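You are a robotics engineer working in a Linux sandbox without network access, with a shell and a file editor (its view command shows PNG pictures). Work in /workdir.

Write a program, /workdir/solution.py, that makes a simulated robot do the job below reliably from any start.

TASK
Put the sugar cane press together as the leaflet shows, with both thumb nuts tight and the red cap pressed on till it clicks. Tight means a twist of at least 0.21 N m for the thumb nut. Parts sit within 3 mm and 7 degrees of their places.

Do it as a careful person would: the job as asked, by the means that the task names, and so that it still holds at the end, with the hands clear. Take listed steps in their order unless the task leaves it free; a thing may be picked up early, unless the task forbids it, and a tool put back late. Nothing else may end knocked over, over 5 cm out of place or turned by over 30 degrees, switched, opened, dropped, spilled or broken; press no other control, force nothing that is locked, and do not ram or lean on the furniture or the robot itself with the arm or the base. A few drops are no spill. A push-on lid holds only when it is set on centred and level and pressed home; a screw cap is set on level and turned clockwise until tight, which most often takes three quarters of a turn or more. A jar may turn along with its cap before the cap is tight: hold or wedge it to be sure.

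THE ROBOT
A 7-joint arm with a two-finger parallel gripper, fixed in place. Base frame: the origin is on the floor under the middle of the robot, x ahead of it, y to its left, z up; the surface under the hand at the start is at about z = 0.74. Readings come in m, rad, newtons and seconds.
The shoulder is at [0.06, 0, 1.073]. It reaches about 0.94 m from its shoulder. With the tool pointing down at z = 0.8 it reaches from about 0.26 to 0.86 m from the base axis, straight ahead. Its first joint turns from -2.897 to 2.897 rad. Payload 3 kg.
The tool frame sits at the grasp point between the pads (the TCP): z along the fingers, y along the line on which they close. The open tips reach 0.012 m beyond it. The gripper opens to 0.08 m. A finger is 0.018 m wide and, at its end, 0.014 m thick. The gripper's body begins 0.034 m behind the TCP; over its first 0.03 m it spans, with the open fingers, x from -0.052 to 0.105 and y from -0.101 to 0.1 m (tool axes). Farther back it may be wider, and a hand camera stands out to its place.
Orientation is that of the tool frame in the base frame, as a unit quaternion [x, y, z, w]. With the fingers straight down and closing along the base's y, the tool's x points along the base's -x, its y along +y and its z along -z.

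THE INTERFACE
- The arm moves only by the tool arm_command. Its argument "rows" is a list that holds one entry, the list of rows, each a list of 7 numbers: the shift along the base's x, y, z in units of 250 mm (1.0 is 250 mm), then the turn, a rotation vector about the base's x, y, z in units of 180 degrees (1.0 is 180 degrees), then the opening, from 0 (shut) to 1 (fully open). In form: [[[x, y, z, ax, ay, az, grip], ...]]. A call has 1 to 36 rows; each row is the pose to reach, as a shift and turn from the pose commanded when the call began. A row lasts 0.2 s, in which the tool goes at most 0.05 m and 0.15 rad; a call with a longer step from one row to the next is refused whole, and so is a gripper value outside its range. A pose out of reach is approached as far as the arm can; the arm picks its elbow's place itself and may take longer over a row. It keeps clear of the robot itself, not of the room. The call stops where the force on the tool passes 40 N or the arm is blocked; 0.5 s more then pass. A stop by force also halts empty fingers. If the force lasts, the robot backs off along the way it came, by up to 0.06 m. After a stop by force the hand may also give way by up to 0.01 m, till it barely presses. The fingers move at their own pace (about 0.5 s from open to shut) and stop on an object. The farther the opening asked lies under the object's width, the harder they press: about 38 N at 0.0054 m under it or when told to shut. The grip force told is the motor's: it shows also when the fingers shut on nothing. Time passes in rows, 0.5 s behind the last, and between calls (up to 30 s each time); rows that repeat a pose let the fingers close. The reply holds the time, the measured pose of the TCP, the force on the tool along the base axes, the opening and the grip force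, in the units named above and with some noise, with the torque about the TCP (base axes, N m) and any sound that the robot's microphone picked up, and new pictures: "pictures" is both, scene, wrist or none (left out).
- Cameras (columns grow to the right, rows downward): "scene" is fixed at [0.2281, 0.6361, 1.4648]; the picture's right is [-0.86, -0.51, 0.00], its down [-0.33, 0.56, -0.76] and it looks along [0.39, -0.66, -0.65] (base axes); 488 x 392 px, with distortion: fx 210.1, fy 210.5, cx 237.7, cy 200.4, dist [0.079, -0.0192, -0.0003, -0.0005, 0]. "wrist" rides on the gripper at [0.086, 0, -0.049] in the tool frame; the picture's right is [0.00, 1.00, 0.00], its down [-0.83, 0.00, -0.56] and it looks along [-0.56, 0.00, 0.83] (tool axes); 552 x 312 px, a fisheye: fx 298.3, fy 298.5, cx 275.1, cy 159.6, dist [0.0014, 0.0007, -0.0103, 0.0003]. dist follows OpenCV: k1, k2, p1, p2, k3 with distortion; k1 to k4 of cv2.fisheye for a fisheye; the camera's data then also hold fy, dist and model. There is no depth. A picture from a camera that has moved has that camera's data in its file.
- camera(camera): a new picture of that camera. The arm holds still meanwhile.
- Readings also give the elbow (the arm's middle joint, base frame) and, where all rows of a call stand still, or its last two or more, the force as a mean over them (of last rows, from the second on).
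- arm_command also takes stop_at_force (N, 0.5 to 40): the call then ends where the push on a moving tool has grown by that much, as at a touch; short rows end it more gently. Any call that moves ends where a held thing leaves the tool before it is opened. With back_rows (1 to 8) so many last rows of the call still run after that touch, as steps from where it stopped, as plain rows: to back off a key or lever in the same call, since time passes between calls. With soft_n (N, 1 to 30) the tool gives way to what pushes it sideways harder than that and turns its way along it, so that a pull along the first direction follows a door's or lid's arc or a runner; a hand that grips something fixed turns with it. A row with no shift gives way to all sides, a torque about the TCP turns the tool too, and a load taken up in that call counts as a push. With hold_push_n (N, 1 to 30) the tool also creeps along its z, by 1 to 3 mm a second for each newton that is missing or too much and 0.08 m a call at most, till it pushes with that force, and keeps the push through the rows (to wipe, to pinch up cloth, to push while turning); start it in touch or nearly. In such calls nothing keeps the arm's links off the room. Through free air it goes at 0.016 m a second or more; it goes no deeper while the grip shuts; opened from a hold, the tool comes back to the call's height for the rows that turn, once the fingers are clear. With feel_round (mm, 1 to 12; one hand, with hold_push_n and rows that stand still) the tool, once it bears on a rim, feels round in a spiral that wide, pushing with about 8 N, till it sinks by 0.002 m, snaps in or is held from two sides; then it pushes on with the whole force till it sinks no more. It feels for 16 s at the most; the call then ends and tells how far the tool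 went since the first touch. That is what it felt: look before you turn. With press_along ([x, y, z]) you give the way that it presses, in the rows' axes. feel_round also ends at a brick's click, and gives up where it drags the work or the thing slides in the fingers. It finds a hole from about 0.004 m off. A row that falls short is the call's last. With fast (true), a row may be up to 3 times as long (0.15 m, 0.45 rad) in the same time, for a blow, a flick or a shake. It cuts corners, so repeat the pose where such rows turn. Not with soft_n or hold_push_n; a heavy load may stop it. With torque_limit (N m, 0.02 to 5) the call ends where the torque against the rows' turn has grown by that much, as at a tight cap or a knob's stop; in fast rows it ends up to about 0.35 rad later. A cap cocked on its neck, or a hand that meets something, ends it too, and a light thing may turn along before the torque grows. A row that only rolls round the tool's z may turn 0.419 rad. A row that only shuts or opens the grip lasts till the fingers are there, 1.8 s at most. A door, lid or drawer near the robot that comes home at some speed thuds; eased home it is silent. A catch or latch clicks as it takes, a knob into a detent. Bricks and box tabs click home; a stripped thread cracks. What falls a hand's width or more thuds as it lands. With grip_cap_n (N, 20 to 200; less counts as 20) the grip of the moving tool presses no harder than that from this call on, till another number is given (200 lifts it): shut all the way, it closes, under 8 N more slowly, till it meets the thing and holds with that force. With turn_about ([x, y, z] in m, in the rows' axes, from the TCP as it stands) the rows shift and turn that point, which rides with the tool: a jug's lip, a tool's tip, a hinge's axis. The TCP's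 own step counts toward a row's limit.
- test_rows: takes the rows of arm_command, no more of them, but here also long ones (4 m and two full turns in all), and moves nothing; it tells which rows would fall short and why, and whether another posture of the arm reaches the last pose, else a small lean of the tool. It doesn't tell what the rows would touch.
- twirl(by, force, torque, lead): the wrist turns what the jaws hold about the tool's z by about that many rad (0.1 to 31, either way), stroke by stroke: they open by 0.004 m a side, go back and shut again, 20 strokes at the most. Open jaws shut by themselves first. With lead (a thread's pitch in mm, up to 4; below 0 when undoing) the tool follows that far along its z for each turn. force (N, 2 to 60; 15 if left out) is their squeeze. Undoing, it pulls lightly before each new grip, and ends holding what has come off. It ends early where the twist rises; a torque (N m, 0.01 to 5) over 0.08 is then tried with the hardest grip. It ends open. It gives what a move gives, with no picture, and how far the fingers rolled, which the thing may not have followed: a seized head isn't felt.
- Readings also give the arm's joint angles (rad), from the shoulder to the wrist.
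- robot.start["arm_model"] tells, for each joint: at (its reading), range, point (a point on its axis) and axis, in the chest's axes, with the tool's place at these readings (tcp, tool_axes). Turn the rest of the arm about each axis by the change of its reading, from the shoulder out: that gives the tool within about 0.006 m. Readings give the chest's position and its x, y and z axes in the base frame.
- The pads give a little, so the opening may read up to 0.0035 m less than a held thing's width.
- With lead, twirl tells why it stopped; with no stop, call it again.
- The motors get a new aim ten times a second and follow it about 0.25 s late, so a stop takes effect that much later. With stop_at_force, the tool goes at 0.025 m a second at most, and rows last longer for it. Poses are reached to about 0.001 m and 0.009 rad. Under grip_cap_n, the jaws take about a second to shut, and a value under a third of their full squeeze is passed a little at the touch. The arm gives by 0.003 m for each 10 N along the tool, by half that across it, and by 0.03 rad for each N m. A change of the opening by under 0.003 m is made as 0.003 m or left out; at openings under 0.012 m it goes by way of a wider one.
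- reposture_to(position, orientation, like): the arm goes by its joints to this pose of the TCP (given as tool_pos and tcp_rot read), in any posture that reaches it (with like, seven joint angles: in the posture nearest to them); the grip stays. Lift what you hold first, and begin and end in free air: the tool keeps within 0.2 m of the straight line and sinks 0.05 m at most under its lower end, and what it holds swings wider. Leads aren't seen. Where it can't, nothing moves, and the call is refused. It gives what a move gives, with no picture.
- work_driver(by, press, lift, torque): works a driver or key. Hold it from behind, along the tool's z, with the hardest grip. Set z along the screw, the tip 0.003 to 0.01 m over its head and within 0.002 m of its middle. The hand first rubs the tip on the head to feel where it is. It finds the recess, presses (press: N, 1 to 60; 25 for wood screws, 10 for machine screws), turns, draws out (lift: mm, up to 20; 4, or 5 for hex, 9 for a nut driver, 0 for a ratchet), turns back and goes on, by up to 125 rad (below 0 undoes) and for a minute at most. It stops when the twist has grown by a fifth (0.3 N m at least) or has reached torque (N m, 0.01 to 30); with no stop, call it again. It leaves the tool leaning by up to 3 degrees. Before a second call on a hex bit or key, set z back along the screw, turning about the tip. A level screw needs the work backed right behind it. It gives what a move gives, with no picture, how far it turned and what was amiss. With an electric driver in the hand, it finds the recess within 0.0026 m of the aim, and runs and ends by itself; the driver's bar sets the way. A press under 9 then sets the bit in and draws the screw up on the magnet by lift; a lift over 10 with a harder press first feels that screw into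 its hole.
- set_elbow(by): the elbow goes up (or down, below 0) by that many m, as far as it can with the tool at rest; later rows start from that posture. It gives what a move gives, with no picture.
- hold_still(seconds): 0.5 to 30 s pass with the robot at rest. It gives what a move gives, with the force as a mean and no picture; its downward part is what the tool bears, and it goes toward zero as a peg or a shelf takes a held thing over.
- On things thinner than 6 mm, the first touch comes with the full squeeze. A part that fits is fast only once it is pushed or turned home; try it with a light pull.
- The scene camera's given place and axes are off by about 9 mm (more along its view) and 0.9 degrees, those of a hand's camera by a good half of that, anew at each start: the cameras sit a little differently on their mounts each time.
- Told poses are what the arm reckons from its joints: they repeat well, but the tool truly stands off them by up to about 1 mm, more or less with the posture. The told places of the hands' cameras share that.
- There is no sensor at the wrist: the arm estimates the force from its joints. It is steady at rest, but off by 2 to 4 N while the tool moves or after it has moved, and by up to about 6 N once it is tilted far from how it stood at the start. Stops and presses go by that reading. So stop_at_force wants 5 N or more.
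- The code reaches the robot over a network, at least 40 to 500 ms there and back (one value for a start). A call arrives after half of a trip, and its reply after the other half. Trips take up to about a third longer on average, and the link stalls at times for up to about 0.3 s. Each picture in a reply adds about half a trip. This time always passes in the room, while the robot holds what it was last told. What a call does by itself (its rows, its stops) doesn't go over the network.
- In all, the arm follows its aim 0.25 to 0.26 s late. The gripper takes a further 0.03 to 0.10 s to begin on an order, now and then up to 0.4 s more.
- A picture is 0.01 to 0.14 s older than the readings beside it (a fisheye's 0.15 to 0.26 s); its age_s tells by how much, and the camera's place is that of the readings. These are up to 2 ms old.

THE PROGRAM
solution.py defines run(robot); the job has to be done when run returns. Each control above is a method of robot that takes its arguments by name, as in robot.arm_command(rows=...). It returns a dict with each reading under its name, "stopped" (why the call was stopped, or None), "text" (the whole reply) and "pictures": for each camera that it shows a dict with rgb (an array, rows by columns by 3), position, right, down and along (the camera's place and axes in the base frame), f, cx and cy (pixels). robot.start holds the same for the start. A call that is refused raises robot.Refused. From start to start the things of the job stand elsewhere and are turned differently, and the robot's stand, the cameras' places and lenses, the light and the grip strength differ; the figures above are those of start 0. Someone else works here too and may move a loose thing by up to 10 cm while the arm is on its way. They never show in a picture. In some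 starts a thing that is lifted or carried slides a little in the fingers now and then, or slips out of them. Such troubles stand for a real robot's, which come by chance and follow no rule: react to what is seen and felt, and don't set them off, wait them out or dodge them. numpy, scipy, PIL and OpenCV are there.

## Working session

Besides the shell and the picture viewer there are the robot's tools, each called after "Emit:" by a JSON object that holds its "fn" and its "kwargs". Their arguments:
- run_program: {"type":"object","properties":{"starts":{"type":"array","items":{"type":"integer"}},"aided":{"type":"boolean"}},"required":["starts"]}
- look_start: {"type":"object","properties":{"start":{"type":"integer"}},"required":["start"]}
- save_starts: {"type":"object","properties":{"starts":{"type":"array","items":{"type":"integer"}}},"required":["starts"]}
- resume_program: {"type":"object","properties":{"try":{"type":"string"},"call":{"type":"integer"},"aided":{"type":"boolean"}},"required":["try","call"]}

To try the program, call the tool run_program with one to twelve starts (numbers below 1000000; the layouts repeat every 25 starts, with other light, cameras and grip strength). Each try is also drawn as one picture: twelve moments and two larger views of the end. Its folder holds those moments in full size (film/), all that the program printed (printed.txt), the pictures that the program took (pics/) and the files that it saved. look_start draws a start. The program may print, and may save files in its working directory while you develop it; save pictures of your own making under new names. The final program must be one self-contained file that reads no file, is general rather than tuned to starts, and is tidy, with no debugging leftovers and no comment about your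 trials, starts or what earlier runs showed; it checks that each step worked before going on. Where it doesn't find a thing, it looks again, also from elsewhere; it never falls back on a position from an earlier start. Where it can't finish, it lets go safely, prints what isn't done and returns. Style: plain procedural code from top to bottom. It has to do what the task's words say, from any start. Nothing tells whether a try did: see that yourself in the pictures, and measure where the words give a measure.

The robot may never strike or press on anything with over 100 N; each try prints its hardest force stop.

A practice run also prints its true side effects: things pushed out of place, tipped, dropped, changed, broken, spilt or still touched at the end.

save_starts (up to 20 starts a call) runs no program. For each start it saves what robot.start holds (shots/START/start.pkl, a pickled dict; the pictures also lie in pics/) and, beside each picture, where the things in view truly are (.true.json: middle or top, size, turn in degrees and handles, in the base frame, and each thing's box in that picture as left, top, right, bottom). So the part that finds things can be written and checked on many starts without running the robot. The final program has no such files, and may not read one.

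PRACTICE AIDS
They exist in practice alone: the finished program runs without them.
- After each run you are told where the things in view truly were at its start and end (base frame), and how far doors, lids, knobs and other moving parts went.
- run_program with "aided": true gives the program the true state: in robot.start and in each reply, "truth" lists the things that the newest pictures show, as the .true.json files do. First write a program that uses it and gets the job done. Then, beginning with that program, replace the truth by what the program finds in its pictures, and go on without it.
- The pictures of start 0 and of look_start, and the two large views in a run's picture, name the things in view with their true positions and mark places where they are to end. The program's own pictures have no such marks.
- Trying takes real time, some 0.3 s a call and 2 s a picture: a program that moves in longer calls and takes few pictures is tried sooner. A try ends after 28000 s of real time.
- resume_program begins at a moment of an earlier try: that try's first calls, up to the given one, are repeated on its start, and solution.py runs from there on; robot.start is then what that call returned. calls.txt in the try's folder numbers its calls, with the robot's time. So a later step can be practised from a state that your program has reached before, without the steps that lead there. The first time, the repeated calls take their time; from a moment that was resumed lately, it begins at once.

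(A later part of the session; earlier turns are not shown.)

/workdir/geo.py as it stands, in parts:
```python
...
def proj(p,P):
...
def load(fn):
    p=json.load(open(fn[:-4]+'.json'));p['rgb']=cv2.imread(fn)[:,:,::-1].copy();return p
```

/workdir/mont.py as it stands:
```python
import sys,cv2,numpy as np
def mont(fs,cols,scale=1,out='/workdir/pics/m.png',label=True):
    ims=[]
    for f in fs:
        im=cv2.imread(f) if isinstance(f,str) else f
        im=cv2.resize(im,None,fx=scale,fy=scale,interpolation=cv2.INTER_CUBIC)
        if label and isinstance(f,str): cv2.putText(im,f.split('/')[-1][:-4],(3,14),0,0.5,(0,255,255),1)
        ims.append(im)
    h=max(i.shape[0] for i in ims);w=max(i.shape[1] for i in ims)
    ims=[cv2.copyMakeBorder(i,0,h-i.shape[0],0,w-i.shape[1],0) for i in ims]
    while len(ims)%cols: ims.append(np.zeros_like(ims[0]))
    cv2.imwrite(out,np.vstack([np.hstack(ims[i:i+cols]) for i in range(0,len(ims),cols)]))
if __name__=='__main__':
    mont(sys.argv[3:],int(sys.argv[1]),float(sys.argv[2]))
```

Emit:
{"fn": "run_program", "kwargs": {"starts": [25,26,29,30,33,35,37,39,41,46,47,49], "aided": true}}

```text
start 25: the program ran to its end; ended at 35 s after 27 calls; force stops 0; side effects: none; picture: runs/008_start25/film.png
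truly, at the start (base frame, m): cane press base middle [0.635, -0.002, 0.807], turned -85.0 degrees; brass bush middle [0.574, 0.178, 0.75], turned 131.0 degrees; short roller middle [0.811, 0.32, 0.761], turned 112.0 degrees; spacer sleeve middle [0.514, 0.196, 0.776], turned 125.0 degrees; gear wheel middle [0.471, -0.23, 0.752], turned 119.0 degrees; brass bush middle [0.499, 0.314, 0.75], turned 110.0 degrees; drive roller middle [0.715, 0.439, 0.811], turned -159.0 degrees; spacer sleeve middle [0.546, 0.355, 0.776], turned -108.0 degrees; gear wheel middle [0.766, -0.23, 0.752], turned 83.0 degrees; top plate middle [0.668, -0.238, 0.746], turned -79.0 degrees; crank middle [0.782, -0.074, 0.771], turned -134.0 degrees; thumb nut middle [0.483, -0.079, 0.747], turned 144.0 degrees; thumb nut middle [0.526, -0.372, 0.747], turned 39.0 degrees; spindle cap middle [0.727, -0.413, 0.748], turned 29.0 degrees
truly, at the end (base frame, m): cane press base middle [0.635, -0.002, 0.807], turned -85.0 degrees; brass bush middle [0.574, 0.178, 0.75], turned 131.0 degrees; short roller middle [0.811, 0.32, 0.761], turned 112.0 degrees; spacer sleeve middle [0.514, 0.196, 0.776], turned 125.0 degrees; gear wheel middle [0.471, -0.23, 0.752], turned 119.0 degrees; brass bush middle [0.499, 0.314, 0.75], turned 110.0 degrees; drive roller middle [0.715, 0.439, 0.811], turned -159.0 degrees; spacer sleeve middle [0.546, 0.355, 0.776], turned -108.0 degrees; gear wheel middle [0.766, -0.23, 0.752], turned 83.0 degrees; top plate middle [0.668, -0.238, 0.746], turned -79.0 degrees; crank middle [0.782, -0.074, 0.771], turned -134.0 degrees; thumb nut middle [0.483, -0.079, 0.747], turned 144.0 degrees; thumb nut middle [0.526, -0.372, 0.747], turned 39.0 degrees; spindle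 cap middle [0.727, -0.413, 0.748], turned 29.0 degrees; cane press leaflet middle [0.939, 0.03, 0.873], turned -90.0 degrees; roller holder middle [0.716, 0.244, 0.753], turned -67.0 degrees

start 26: the program ran to its end; ended at 43 s after 26 calls; force stops 0; side effects: none; picture: runs/008_start26/film.png
truly, at the start (base frame, m): cane press base middle [0.452, 0.397, 0.807], turned -162.0 degrees; brass bush middle [0.633, 0.566, 0.75], turned 89.0 degrees; short roller middle [0.326, 0.566, 0.798], turned -54.0 degrees; spacer sleeve middle [0.24, 0.592, 0.776], turned 157.0 degrees; gear wheel middle [0.661, 0.257, 0.752], turned -169.0 degrees; brass bush middle [0.299, 0.717, 0.75], turned -2.0 degrees; drive roller middle [0.581, 0.523, 0.811], turned -8.0 degrees; spacer sleeve middle [0.489, 0.61, 0.776], turned -58.0 degrees; gear wheel middle [0.77, 0.094, 0.752], turned -152.0 degrees; top plate middle [0.606, 0.164, 0.746], turned -25.0 degrees; crank middle [0.765, 0.396, 0.771], turned 24.0 degrees; thumb nut middle [0.646, 0.437, 0.747], turned -98.0 degrees; thumb nut middle [0.765, 0.217, 0.747], turned -29.0 degrees; spindle cap middle [0.767, 0.294, 0.748], turned 110.0 degrees
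truly, at the end (base frame, m): cane press base middle [0.452, 0.397, 0.807], turned -162.0 degrees; brass bush middle [0.633, 0.566, 0.75], turned 89.0 degrees; short roller middle [0.326, 0.566, 0.798], turned -54.0 degrees; spacer sleeve middle [0.24, 0.592, 0.776], turned 157.0 degrees; gear wheel middle [0.661, 0.257, 0.752], turned -169.0 degrees; brass bush middle [0.299, 0.717, 0.75], turned -2.0 degrees; drive roller middle [0.581, 0.523, 0.811], turned -8.0 degrees; spacer sleeve middle [0.489, 0.61, 0.776], turned -58.0 degrees; gear wheel middle [0.77, 0.094, 0.752], turned -152.0 degrees; top plate middle [0.606, 0.164, 0.746], turned -25.0 degrees; crank middle [0.765, 0.396, 0.771], turned 24.0 degrees; thumb nut middle [0.646, 0.437, 0.747], turned -98.0 degrees; thumb nut middle [0.765, 0.217, 0.747], turned -29.0 degrees; spindle cap middle [0.767, 0.294, 0.748], turned 110.0 degrees; roller holder middle [0.428, 0.704, 0.753], turned -45.0 degrees; cane press leaflet middle [0.713, 0.685, 0.873], turned -45.0 degrees

start 29: the program ran to its end; ended at 36 s after 26 calls; force stops 0; side effects: none; picture: runs/008_start29/film.png
truly, at the start (base frame, m): cane press base middle [0.549, 0.076, 0.807], turned -115.0 degrees; brass bush middle [0.721, 0.065, 0.75], turned 95.0 degrees; short roller middle [0.787, 0.171, 0.798], turned -121.0 degrees; spacer sleeve middle [0.548, 0.28, 0.776], turned -155.0 degrees; gear wheel middle [0.646, -0.134, 0.752], turned -169.0 degrees; brass bush middle [0.773, 0.072, 0.75], turned 104.0 degrees; drive roller middle [0.478, 0.268, 0.811], turned 56.0 degrees; spacer sleeve middle [0.712, 0.404, 0.776], turned 24.0 degrees; gear wheel middle [0.739, -0.014, 0.752], turned 159.0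 degrees; top plate middle [0.538, -0.251, 0.746], turned 67.0 degrees; crank middle [0.758, -0.223, 0.771], turned -152.0 degrees; thumb nut middle [0.733, -0.401, 0.747], turned 158.0 degrees; thumb nut middle [0.908, -0.218, 0.747], turned -74.0 degrees; spindle cap middle [0.748, -0.088, 0.748], turned 33.0 degrees
truly, at the end (base frame, m): cane press base middle [0.549, 0.076, 0.807], turned -115.0 degrees; brass bush middle [0.721, 0.065, 0.75], turned 95.0 degrees; short roller middle [0.787, 0.171, 0.798], turned -121.0 degrees; spacer sleeve middle [0.548, 0.28, 0.776], turned -155.0 degrees; gear wheel middle [0.646, -0.134, 0.752], turned -169.0 degrees; brass bush middle [0.773, 0.072, 0.75], turned 104.0 degrees; drive roller middle [0.478, 0.268, 0.811], turned 56.0 degrees; spacer sleeve middle [0.712, 0.404, 0.776], turned 24.0 degrees; gear wheel middle [0.739, -0.014, 0.752], turned 159.0 degrees; top plate middle [0.538, -0.251, 0.746], turned 67.0 degrees; crank middle [0.758, -0.223, 0.771], turned -152.0 degrees; thumb nut middle [0.733, -0.401, 0.747], turned 158.0 degrees; thumb nut middle [0.908, -0.218, 0.747], turned -74.0 degrees; spindle cap middle [0.748, -0.088, 0.748], turned 33.0 degrees; roller holder middle [0.75, 0.295, 0.753], turned -90.0 degrees; cane press leaflet middle [0.937, 0.086, 0.873], turned -88.0 degrees

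start 30: the program ran to its end; ended at 43 s after 27 calls; force stops 0; side effects: none; picture: runs/008_start30/film.png
truly, at the start (base frame, m): cane press base middle [0.581, -0.285, 0.807], turned -146.0 degrees; brass bush middle [0.833, -0.024, 0.75], turned -79.0 degrees; short roller middle [0.721, -0.357, 0.798], turned -105.0 degrees; spacer sleeve middle [0.949, -0.091, 0.776], turned 169.0 degrees; gear wheel middle [0.532, -0.7, 0.752], turned -10.0 degrees; brass bush middle [0.529, -0.12, 0.75], turned -48.0 degrees; drive roller middle [0.541, -0.05, 0.811], turned 34.0 degrees; spacer sleeve middle [0.698, -0.001, 0.776], turned -77.0 degrees; gear wheel middle [0.393, -0.556, 0.752], turned -34.0 degrees; top plate middle [0.344, -0.445, 0.746], turned -136.0 degrees; crank middle [0.597, -0.484, 0.771], turned -128.0 degrees; thumb nut middle [0.458, -0.464, 0.747], turned -19.0 degrees; thumb nut middle [0.377, -0.298, 0.747], turned -103.0 degrees; spindle cap middle [0.424, -0.623, 0.748], turned 84.0 degrees
truly, at the end (base frame, m): cane press base middle [0.581, -0.285, 0.807], turned -146.0 degrees; brass bush middle [0.833, -0.024, 0.75], turned -79.0 degrees; short roller middle [0.721, -0.357, 0.798], turned -105.0 degrees; gear wheel middle [0.532, -0.7, 0.752], turned -10.0 degrees; brass bush middle [0.529, -0.12, 0.75], turned -48.0 degrees; drive roller middle [0.541, -0.05, 0.811], turned 34.0 degrees; spacer sleeve middle [0.698, -0.001, 0.776], turned -77.0 degrees; gear wheel middle [0.393, -0.556, 0.752], turned -34.0 degrees; top plate middle [0.344, -0.445, 0.746], turned -136.0 degrees; crank middle [0.597, -0.484, 0.771], turned -128.0 degrees; thumb nut middle [0.458, -0.464, 0.747], turned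 -19.0 degrees; thumb nut middle [0.377, -0.298, 0.747], turned -103.0 degrees; spindle cap middle [0.424, -0.623, 0.748], turned 84.0 degrees; cane press leaflet middle [0.815, -0.504, 0.873], turned -135.0 degrees; roller holder middle [0.845, -0.216, 0.753], turned -135.0 degrees

start 33: the program ran to its end; ended at 44 s after 27 calls; force stops 0; side effects: none; picture: runs/008_start33/film.png
truly, at the start (base frame, m): cane press base middle [0.654, 0.172, 0.807], turned 13.0 degrees; brass bush middle [0.82, 0.25, 0.75], turned 165.0 degrees; short roller middle [0.488, 0.464, 0.798], turned 19.0 degrees; spacer sleeve middle [0.554, 0.428, 0.776], turned -134.0 degrees; gear wheel middle [0.563, 0.009, 0.752], turned 3.0 degrees; brass bush middle [0.473, 0.255, 0.75], turned 163.0 degrees; drive roller middle [0.702, 0.476, 0.811], turned 137.0 degrees; spacer sleeve middle [0.697, 0.639, 0.776], turned 16.0 degrees; gear wheel middle [0.764, -0.086, 0.752], turned -18.0 degrees; top plate middle [0.569, -0.143, 0.746], turned -131.0 degrees; crank middle [0.86, -0.058, 0.771], turned 86.0 degrees; thumb nut middle [0.826, 0.12, 0.747], turned -65.0 degrees; thumb nut middle [0.684, -0.015, 0.747], turned 67.0 degrees; spindle cap middle [0.819, -0.163, 0.748], turned -117.0 degrees
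truly, at the end (base frame, m): cane press base middle [0.654, 0.172, 0.807], turned 13.0 degrees; brass bush middle [0.82, 0.25, 0.75], turned 165.0 degrees; short roller middle [0.488, 0.464, 0.798], turned 19.0 degrees; spacer sleeve middle [0.554, 0.428, 0.776], turned -134.0 degrees; gear wheel middle [0.563, 0.009, 0.752], turned 3.0 degrees; brass bush middle [0.473, 0.255, 0.75], turned 163.0 degrees; drive roller middle [0.702, 0.476, 0.811], turned 137.0 degrees; spacer sleeve middle [0.697, 0.639, 0.776], turned 16.0 degrees; gear wheel middle [0.764, -0.086, 0.752], turned -18.0 degrees; top plate middle [0.569, -0.143, 0.746], turned -131.0 degrees; crank middle [0.86, -0.058, 0.771], turned 86.0 degrees; thumb nut middle [0.826, 0.12, 0.747], turned -65.0 degrees; thumb nut middle [0.684, -0.015, 0.747], turned 67.0 degrees; spindle cap middle [0.819, -0.163, 0.748], turned -117.0 degrees; cane press leaflet middle [0.973, 0.231, 0.873], turned -89.0 degrees; roller holder middle [0.8, 0.445, 0.753], turned -90.0 degrees

start 35: the program ran to its end; ended at 35 s after 27 calls; force stops 0; side effects: none; picture: runs/008_start35/film.png
truly, at the start (base frame, m): cane press base middle [0.48, -0.343, 0.807], turned 123.0 degrees; brass bush middle [0.532, -0.135, 0.75], turned 96.0 degrees; short roller middle [0.798, -0.102, 0.798], turned 113.0 degrees; spacer sleeve middle [0.65, -0.253, 0.776], turned -105.0 degrees; gear wheel middle [0.2, -0.614, 0.752], turned 82.0 degrees; brass bush middle [0.628, -0.446, 0.75], turned -90.0 degrees; drive roller middle [0.596, -0.196, 0.811], turned -73.0 degrees; spacer sleeve middle [0.48, -0.117, 0.776], turned 112.0 degrees; gear wheel middle [0.304, -0.716, 0.752], turned 147.0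 degrees; top plate middle [0.319, -0.495, 0.746], turned 175.0 degrees; crank middle [0.418, -0.799, 0.771], turned -24.0 degrees; thumb nut middle [0.562, -0.515, 0.747], turned -154.0 degrees; thumb nut middle [0.475, -0.676, 0.747], turned 167.0 degrees; spindle cap middle [0.401, -0.682, 0.748], turned -138.0 degrees
truly, at the end (base frame, m): cane press base middle [0.48, -0.343, 0.807], turned 123.0 degrees; brass bush middle [0.532, -0.135, 0.75], turned 96.0 degrees; short roller middle [0.798, -0.102, 0.798], turned 113.0 degrees; spacer sleeve middle [0.65, -0.253, 0.776], turned -105.0 degrees; gear wheel middle [0.2, -0.614, 0.752], turned 82.0 degrees; brass bush middle [0.628, -0.446, 0.75], turned -90.0 degrees; drive roller middle [0.596, -0.196, 0.811], turned -73.0 degrees; spacer sleeve middle [0.48, -0.117, 0.776], turned 112.0 degrees; gear wheel middle [0.304, -0.716, 0.752], turned 147.0 degrees; top plate middle [0.319, -0.495, 0.746], turned 175.0 degrees; crank middle [0.418, -0.799, 0.771], turned -24.0 degrees; thumb nut middle [0.562, -0.515, 0.747], turned -154.0 degrees; thumb nut middle [0.475, -0.676, 0.747], turned 167.0 degrees; spindle cap middle [0.401, -0.682, 0.748], turned -138.0 degrees; roller holder middle [0.774, -0.287, 0.753], turned -135.0 degrees; cane press leaflet middle [0.747, -0.587, 0.873], turned -134.0 degrees

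start 37: the program ran to its end; ended at 34 s after 27 calls; force stops 0; side effects: none; picture: runs/008_start37/film.png
truly, at the start (base frame, m): cane press base middle [0.634, 0.012, 0.807], turned -84.0 degrees; brass bush middle [0.479, 0.206, 0.75], turned 117.0 degrees; short roller middle [0.771, 0.158, 0.798], turned -169.0 degrees; spacer sleeve middle [0.586, 0.208, 0.776], turned -57.0 degrees; gear wheel middle [0.5, -0.156, 0.752], turned -87.0 degrees; brass bush middle [0.854, 0.374, 0.75], turned -154.0 degrees; drive roller middle [0.79, 0.054, 0.811], turned -112.0 degrees; spacer sleeve middle [0.759, 0.48, 0.776], turned 26.0 degrees; gear wheel middle [0.712, -0.417, 0.752], turned -90.0 degrees; top plate middle [0.563, -0.291, 0.746], turned 167.0 degrees; crank middle [0.748, -0.156, 0.771], turned 172.0 degrees; thumb nut middle [0.771, -0.015, 0.747], turned -83.0 degrees; thumb nut middle [0.756, -0.253, 0.747], turned -73.0 degrees; spindle cap middle [0.58, -0.162, 0.748], turned 84.0 degrees
truly, at the end (base frame, m): cane press base middle [0.634, 0.012, 0.807], turned -84.0 degrees; brass bush middle [0.479, 0.206, 0.75], turned 117.0 degrees; short roller middle [0.771, 0.158, 0.798], turned -169.0 degrees; spacer sleeve middle [0.586, 0.208, 0.776], turned -57.0 degrees; gear wheel middle [0.5, -0.156, 0.752], turned -87.0 degrees; brass bush middle [0.854, 0.374, 0.75], turned -154.0 degrees; drive roller middle [0.79, 0.054, 0.811], turned -112.0 degrees; spacer sleeve middle [0.759, 0.48, 0.776], turned 26.0 degrees; gear wheel middle [0.712, -0.417, 0.752], turned -90.0 degrees; top plate middle [0.563, -0.291, 0.746], turned 167.0 degrees; crank middle [0.748, -0.156, 0.771], turned 172.0 degrees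; thumb nut middle [0.771, -0.015, 0.747], turned -83.0 degrees; thumb nut middle [0.756, -0.253, 0.747], turned -73.0 degrees; spindle cap middle [0.58, -0.162, 0.748], turned 84.0 degrees; cane press leaflet middle [0.94, 0.119, 0.873], turned -90.0 degrees; roller holder middle [0.75, 0.295, 0.753], turned -90.0 degrees

start 39: the program ran to its end; ended at 35 s after 26 calls; force stops 0; side effects: none; picture: runs/008_start39/film.png
truly, at the start (base frame, m): cane press base middle [0.617, 0.041, 0.807], turned -86.0 degrees; brass bush middle [0.843, 0.403, 0.75], turned -25.0 degrees; short roller middle [0.782, 0.073, 0.798], turned -175.0 degrees; spacer sleeve middle [0.561, 0.319, 0.776], turned -100.0 degrees; gear wheel middle [0.468, 0.102, 0.752], turned -113.0 degrees; brass bush middle [0.648, 0.425, 0.75], turned -142.0 degrees; drive roller middle [0.571, 0.43, 0.811], turned -52.0 degrees; spacer sleeve middle [0.716, 0.529, 0.776], turned -167.0 degrees; gear wheel middle [0.774, -0.173, 0.752], turned -102.0 degrees; top plate middle [0.611, -0.283, 0.746], turned -11.0 degrees; crank middle [0.857, -0.296, 0.771], turned 17.0 degrees; thumb nut middle [0.469, -0.295, 0.747], turned 53.0 degrees; thumb nut middle [0.736, -0.081, 0.747], turned -159.0 degrees; spindle cap middle [0.767, -0.245, 0.748], turned -67.0 degrees
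truly, at the end (base frame, m): cane press base middle [0.617, 0.041, 0.807], turned -86.0 degrees; short roller middle [0.782, 0.073, 0.798], turned -175.0 degrees; spacer sleeve middle [0.561, 0.319, 0.776], turned -100.0 degrees; gear wheel middle [0.468, 0.102, 0.752], turned -113.0 degrees; brass bush middle [0.648, 0.425, 0.75], turned -142.0 degrees; drive roller middle [0.571, 0.43, 0.811], turned -52.0 degrees; spacer sleeve middle [0.716, 0.529, 0.776], turned -167.0 degrees; gear wheel middle [0.774, -0.173, 0.752], turned -102.0 degrees; top plate middle [0.611, -0.283, 0.746], turned -11.0 degrees; crank middle [0.857, -0.296, 0.771], turned 17.0 degrees; thumb nut middle [0.469, -0.295, 0.747], turned 53.0 degrees; thumb nut middle [0.736, -0.081, 0.747], turned -159.0 degrees; spindle cap middle [0.767, -0.245, 0.748], turned -67.0 degrees; cane press leaflet middle [0.939, 0.056, 0.873], turned -88.0 degrees; roller holder middle [0.75, 0.295, 0.753], turned -90.0 degrees

start 41: the program ran to its end; ended at 41 s after 27 calls; force stops 0; side effects: none; picture: runs/008_start41/film.png
truly, at the start (base frame, m): cane press base middle [0.656, 0.002, 0.807], turned -87.0 degrees; brass bush middle [0.573, 0.349, 0.75], turned 104.0 degrees; short roller middle [0.903, 0.288, 0.798], turned 1.0 degrees; spacer sleeve middle [0.803, 0.069, 0.776], turned -113.0 degrees; gear wheel middle [0.428, -0.011, 0.752], turned 91.0 degrees; brass bush middle [0.774, -0.009, 0.75], turned 44.0 degrees; drive roller middle [0.505, 0.109, 0.811], turned 94.0 degrees; spacer sleeve middle [0.506, 0.201, 0.776], turned -80.0 degrees; gear wheel middle [0.378, -0.253, 0.752], turned 104.0 degrees; top plate middle [0.597, -0.231, 0.746],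 turned 100.0 degrees; crank middle [0.479, -0.355, 0.771], turned -90.0 degrees; thumb nut middle [0.807, -0.238, 0.747], turned -161.0 degrees; thumb nut middle [0.747, -0.29, 0.747], turned -39.0 degrees; spindle cap middle [0.715, -0.155, 0.748], turned 95.0 degrees
truly, at the end (base frame, m): cane press base middle [0.656, 0.002, 0.807], turned -87.0 degrees; brass bush middle [0.573, 0.349, 0.75], turned 104.0 degrees; short roller middle [0.903, 0.288, 0.798], turned 1.0 degrees; spacer sleeve middle [0.803, 0.069, 0.776], turned -113.0 degrees; gear wheel middle [0.428, -0.011, 0.752], turned 91.0 degrees; brass bush middle [0.774, -0.009, 0.75], turned 44.0 degrees; drive roller middle [0.505, 0.109, 0.811], turned 94.0 degrees; spacer sleeve middle [0.506, 0.201, 0.776], turned -80.0 degrees; gear wheel middle [0.378, -0.253, 0.752], turned 104.0 degrees; top plate middle [0.597, -0.231, 0.746], turned 100.0 degrees; crank middle [0.479, -0.355, 0.771], turned -90.0 degrees; thumb nut middle [0.807, -0.238, 0.747], turned -161.0 degrees; thumb nut middle [0.747, -0.29, 0.747], turned -39.0 degrees; spindle cap middle [0.715, -0.155, 0.748], turned 95.0 degrees; cane press leaflet middle [0.939, 0.03, 0.873], turned -90.0 degrees; roller holder middle [0.75, 0.245, 0.753], turned -90.0 degrees

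start 46: the program ran to its end; ended at 33 s after 26 calls; force stops 0; side effects: none; picture: runs/008_start46/film.png
truly, at the start (base frame, m): cane press base middle [0.638, 0.098, 0.807], turned -94.0 degrees; brass bush middle [0.71, -0.052, 0.75], turned 148.0 degrees; short roller middle [0.827, 0.466, 0.798], turned 108.0 degrees; spacer sleeve middle [0.727, 0.239, 0.776], turned 12.0 degrees; gear wheel middle [0.817, -0.244, 0.752], turned 161.0 degrees; brass bush middle [0.58, 0.378, 0.75], turned -35.0 degrees; drive roller middle [0.678, 0.57, 0.811], turned -141.0 degrees; spacer sleeve middle [0.483, 0.345, 0.776], turned -20.0 degrees; gear wheel middle [0.794, 0.074, 0.752], turned -94.0 degrees; top plate middle [0.448, 0.044, 0.746], turned -76.0 degrees; crank middle [0.732, -0.143, 0.771], turned 174.0 degrees; thumb nut middle [0.542, -0.058, 0.747], turned 17.0 degrees; thumb nut middle [0.807, -0.072, 0.747], turned 151.0 degrees; spindle cap middle [0.627, -0.224, 0.748], turned 86.0 degrees
truly, at the end (base frame, m): cane press base middle [0.638, 0.098, 0.807], turned -94.0 degrees; brass bush middle [0.71, -0.052, 0.75], turned 148.0 degrees; short roller middle [0.827, 0.466, 0.798], turned 108.0 degrees; spacer sleeve middle [0.727, 0.239, 0.776], turned 12.0 degrees; gear wheel middle [0.817, -0.244, 0.752], turned 161.0 degrees; brass bush middle [0.58, 0.378, 0.75], turned -35.0 degrees; drive roller middle [0.678, 0.57, 0.811], turned -141.0 degrees; spacer sleeve middle [0.483, 0.345, 0.776], turned -20.0 degrees; gear wheel middle [0.794, 0.074, 0.752], turned -94.0 degrees; top plate middle [0.448, 0.044, 0.746], turned -76.0 degrees; crank middle [0.732, -0.143, 0.771], turned 174.0 degrees; thumb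 nut middle [0.542, -0.058, 0.747], turned 17.0 degrees; thumb nut middle [0.807, -0.072, 0.747], turned 151.0 degrees; spindle cap middle [0.627, -0.224, 0.748], turned 86.0 degrees; cane press leaflet middle [0.939, 0.13, 0.873], turned -90.0 degrees; roller holder middle [0.75, 0.345, 0.753], turned -90.0 degrees

start 47: the program ran to its end; ended at 31 s after 26 calls; force stops 0; side effects: none; picture: runs/008_start47/film.png
truly, at the start (base frame, m): cane press base middle [0.727, 0.033, 0.807], turned 106.0 degrees; brass bush middle [0.638, 0.268, 0.75], turned -77.0 degrees; short roller middle [0.562, 0.169, 0.798], turned -74.0 degrees; spacer sleeve middle [0.759, 0.372, 0.776], turned -30.0 degrees; gear wheel middle [0.565, -0.055, 0.752], turned 178.0 degrees; brass bush middle [0.577, 0.05, 0.75], turned -117.0 degrees; drive roller middle [0.652, 0.34, 0.811], turned 89.0 degrees; spacer sleeve middle [0.416, 0.109, 0.776], turned -32.0 degrees; gear wheel middle [0.755, -0.168, 0.752], turned -57.0 degrees; top plate middle [0.55, -0.44, 0.746], turned 85.0 degrees; crank middle [0.507, -0.186, 0.771], turned -155.0 degrees; thumb nut middle [0.718, -0.454, 0.747], turned 83.0 degrees; thumb nut middle [0.851, -0.354, 0.747], turned 87.0 degrees; spindle cap middle [0.619, -0.355, 0.748], turned -41.0 degrees
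truly, at the end (base frame, m): cane press base middle [0.727, 0.033, 0.807], turned 106.0 degrees; brass bush middle [0.638, 0.268, 0.75], turned -77.0 degrees; short roller middle [0.562, 0.169, 0.798], turned -74.0 degrees; spacer sleeve middle [0.759, 0.372, 0.776], turned -30.0 degrees; gear wheel middle [0.565, -0.055, 0.752], turned 178.0 degrees; brass bush middle [0.577, 0.05, 0.75], turned -117.0 degrees; drive roller middle [0.652, 0.34, 0.811], turned 89.0 degrees; spacer sleeve middle [0.416, 0.109, 0.776], turned -32.0 degrees; gear wheel middle [0.755, -0.168, 0.752], turned -57.0 degrees; top plate middle [0.55, -0.44, 0.746], turned 85.0 degrees; crank middle [0.507, -0.186, 0.771], turned -155.0 degrees; thumb nut middle [0.718, -0.454, 0.747], turned 83.0 degrees; thumb nut middle [0.851, -0.354, 0.747], turned 87.0 degrees; spindle cap middle [0.619, -0.355, 0.748], turned -41.0 degrees; cane press leaflet middle [0.939, 0.03, 0.873], turned -90.0 degrees; roller holder middle [0.75, 0.245, 0.753], turned -90.0 degrees

start 49: the program ran to its end; ended at 36 s after 26 calls; force stops 0; side effects: none; picture: runs/008_start49/film.png
truly, at the start (base frame, m): cane press base middle [0.672, 0.001, 0.807], turned -33.0 degrees; brass bush middle [0.578, 0.174, 0.75], turned -126.0 degrees; short roller middle [0.45, 0.244, 0.798], turned 138.0 degrees; spacer sleeve middle [0.493, 0.171, 0.776], turned 38.0 degrees; gear wheel middle [0.477, -0.226, 0.752], turned 49.0 degrees; brass bush middle [0.452, 0.377, 0.75], turned 101.0 degrees; drive roller middle [0.642, 0.204, 0.761], turned 99.0 degrees; spacer sleeve middle [0.437, 0.041, 0.776], turned 45.0 degrees; gear wheel middle [0.666, -0.332, 0.752], turned -49.0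 degrees; top plate middle [0.575, -0.255, 0.746], turned -90.0 degrees; crank middle [0.739, -0.213, 0.771], turned 68.0 degrees; thumb nut middle [0.761, -0.363, 0.747], turned 144.0 degrees; thumb nut middle [0.69, -0.456, 0.747], turned 164.0 degrees; spindle cap middle [0.871, -0.248, 0.748], turned -63.0 degrees
truly, at the end (base frame, m): cane press base middle [0.672, 0.001, 0.807], turned -33.0 degrees; brass bush middle [0.578, 0.174, 0.75], turned -126.0 degrees; short roller middle [0.45, 0.244, 0.798], turned 138.0 degrees; spacer sleeve middle [0.493, 0.171, 0.776], turned 38.0 degrees; gear wheel middle [0.477, -0.226, 0.752], turned 49.0 degrees; brass bush middle [0.452, 0.377, 0.75], turned 101.0 degrees; drive roller middle [0.642, 0.204, 0.761], turned 99.0 degrees; spacer sleeve middle [0.437, 0.041, 0.776], turned 45.0 degrees; gear wheel middle [0.666, -0.332, 0.752], turned -49.0 degrees; top plate middle [0.575, -0.255, 0.746], turned -90.0 degrees; crank middle [0.739, -0.213, 0.771], turned 68.0 degrees; thumb nut middle [0.761, -0.363, 0.747], turned 144.0 degrees; thumb nut middle [0.69, -0.456, 0.747], turned 164.0 degrees; spindle cap middle [0.871, -0.248, 0.748], turned -63.0 degrees; cane press leaflet middle [0.942, 0.049, 0.873], turned -91.0 degrees; roller holder middle [0.762, 0.239, 0.753], turned -80.0 degrees
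```

```bash
cd /workdir; grep -l test_rows runs/008*/calls.txt; cat runs/008*/printed.txt | head; ls runs/008_start25/pics | tr '\n' ' '
cat > data.py <<'E'
import glob,json,numpy as np
from geo import *
ST=[25,26,29,30,33,35,37,39,41,46,47,49]
def views(s): return [load(f) for f in sorted(glob.glob(f'/workdir/runs/008_start{s}/pics/*wrist.png'))[1:]]
def truth(s): return json.load(open(f'/workdir/shots/{s%25}/pics/000_scene.true.json'))['things']
E
python3 - <<'E'
from data import *
from mont import mont
ims=[]
for s in ST:
    V=views(s)[:9]
    X,Y=np.meshgrid(np.arange(0.05,1.2,.0025),np.arange(0.95,-0.95,-.0025));P=np.stack([X,Y,X*0+.745],-1)
    A=[]
    for p in V:
        uv=proj(p,P).astype(np.float32);im=cv2.remap(p['rgb'],uv[...,0],uv[...,1],cv2.INTER_LINEAR).astype(float)
        ok=(uv[...,0]>0)&(uv[...,0]<551)&(uv[...,1]>0)&(uv[...,1]<311)&~((uv[...,1]>245)&(abs(uv[...,0]-275)>80))
        im[~ok]=np.nan;A.append(im)
    import warnings;warnings.simplefilter('ignore')
    ims.append(np.nan_to_num(np.nanmedian(A,0)).astype(np.uint8)[:,:,::-1])
mont(ims,6,0.72)
E
```

```text
000_scene.json 000_scene.png 000_wrist.json 000_wrist.png 002_wrist.json 002_wrist.png 005_wrist.json 005_wrist.png 007_wrist.json 007_wrist.png 009_wrist.json 009_wrist.png 012_wrist.json 012_wrist.png 014_wrist.json 014_wrist.png 016_wrist.json 016_wrist.png 019_wrist.json 019_wrist.png 021_wrist.json 021_wrist.png 025_wrist.json 025_wrist.png 027_wrist.json 027_wrist.png 030_wrist.json 030_wrist.png 032_wrist.json 032_wrist.png 
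```

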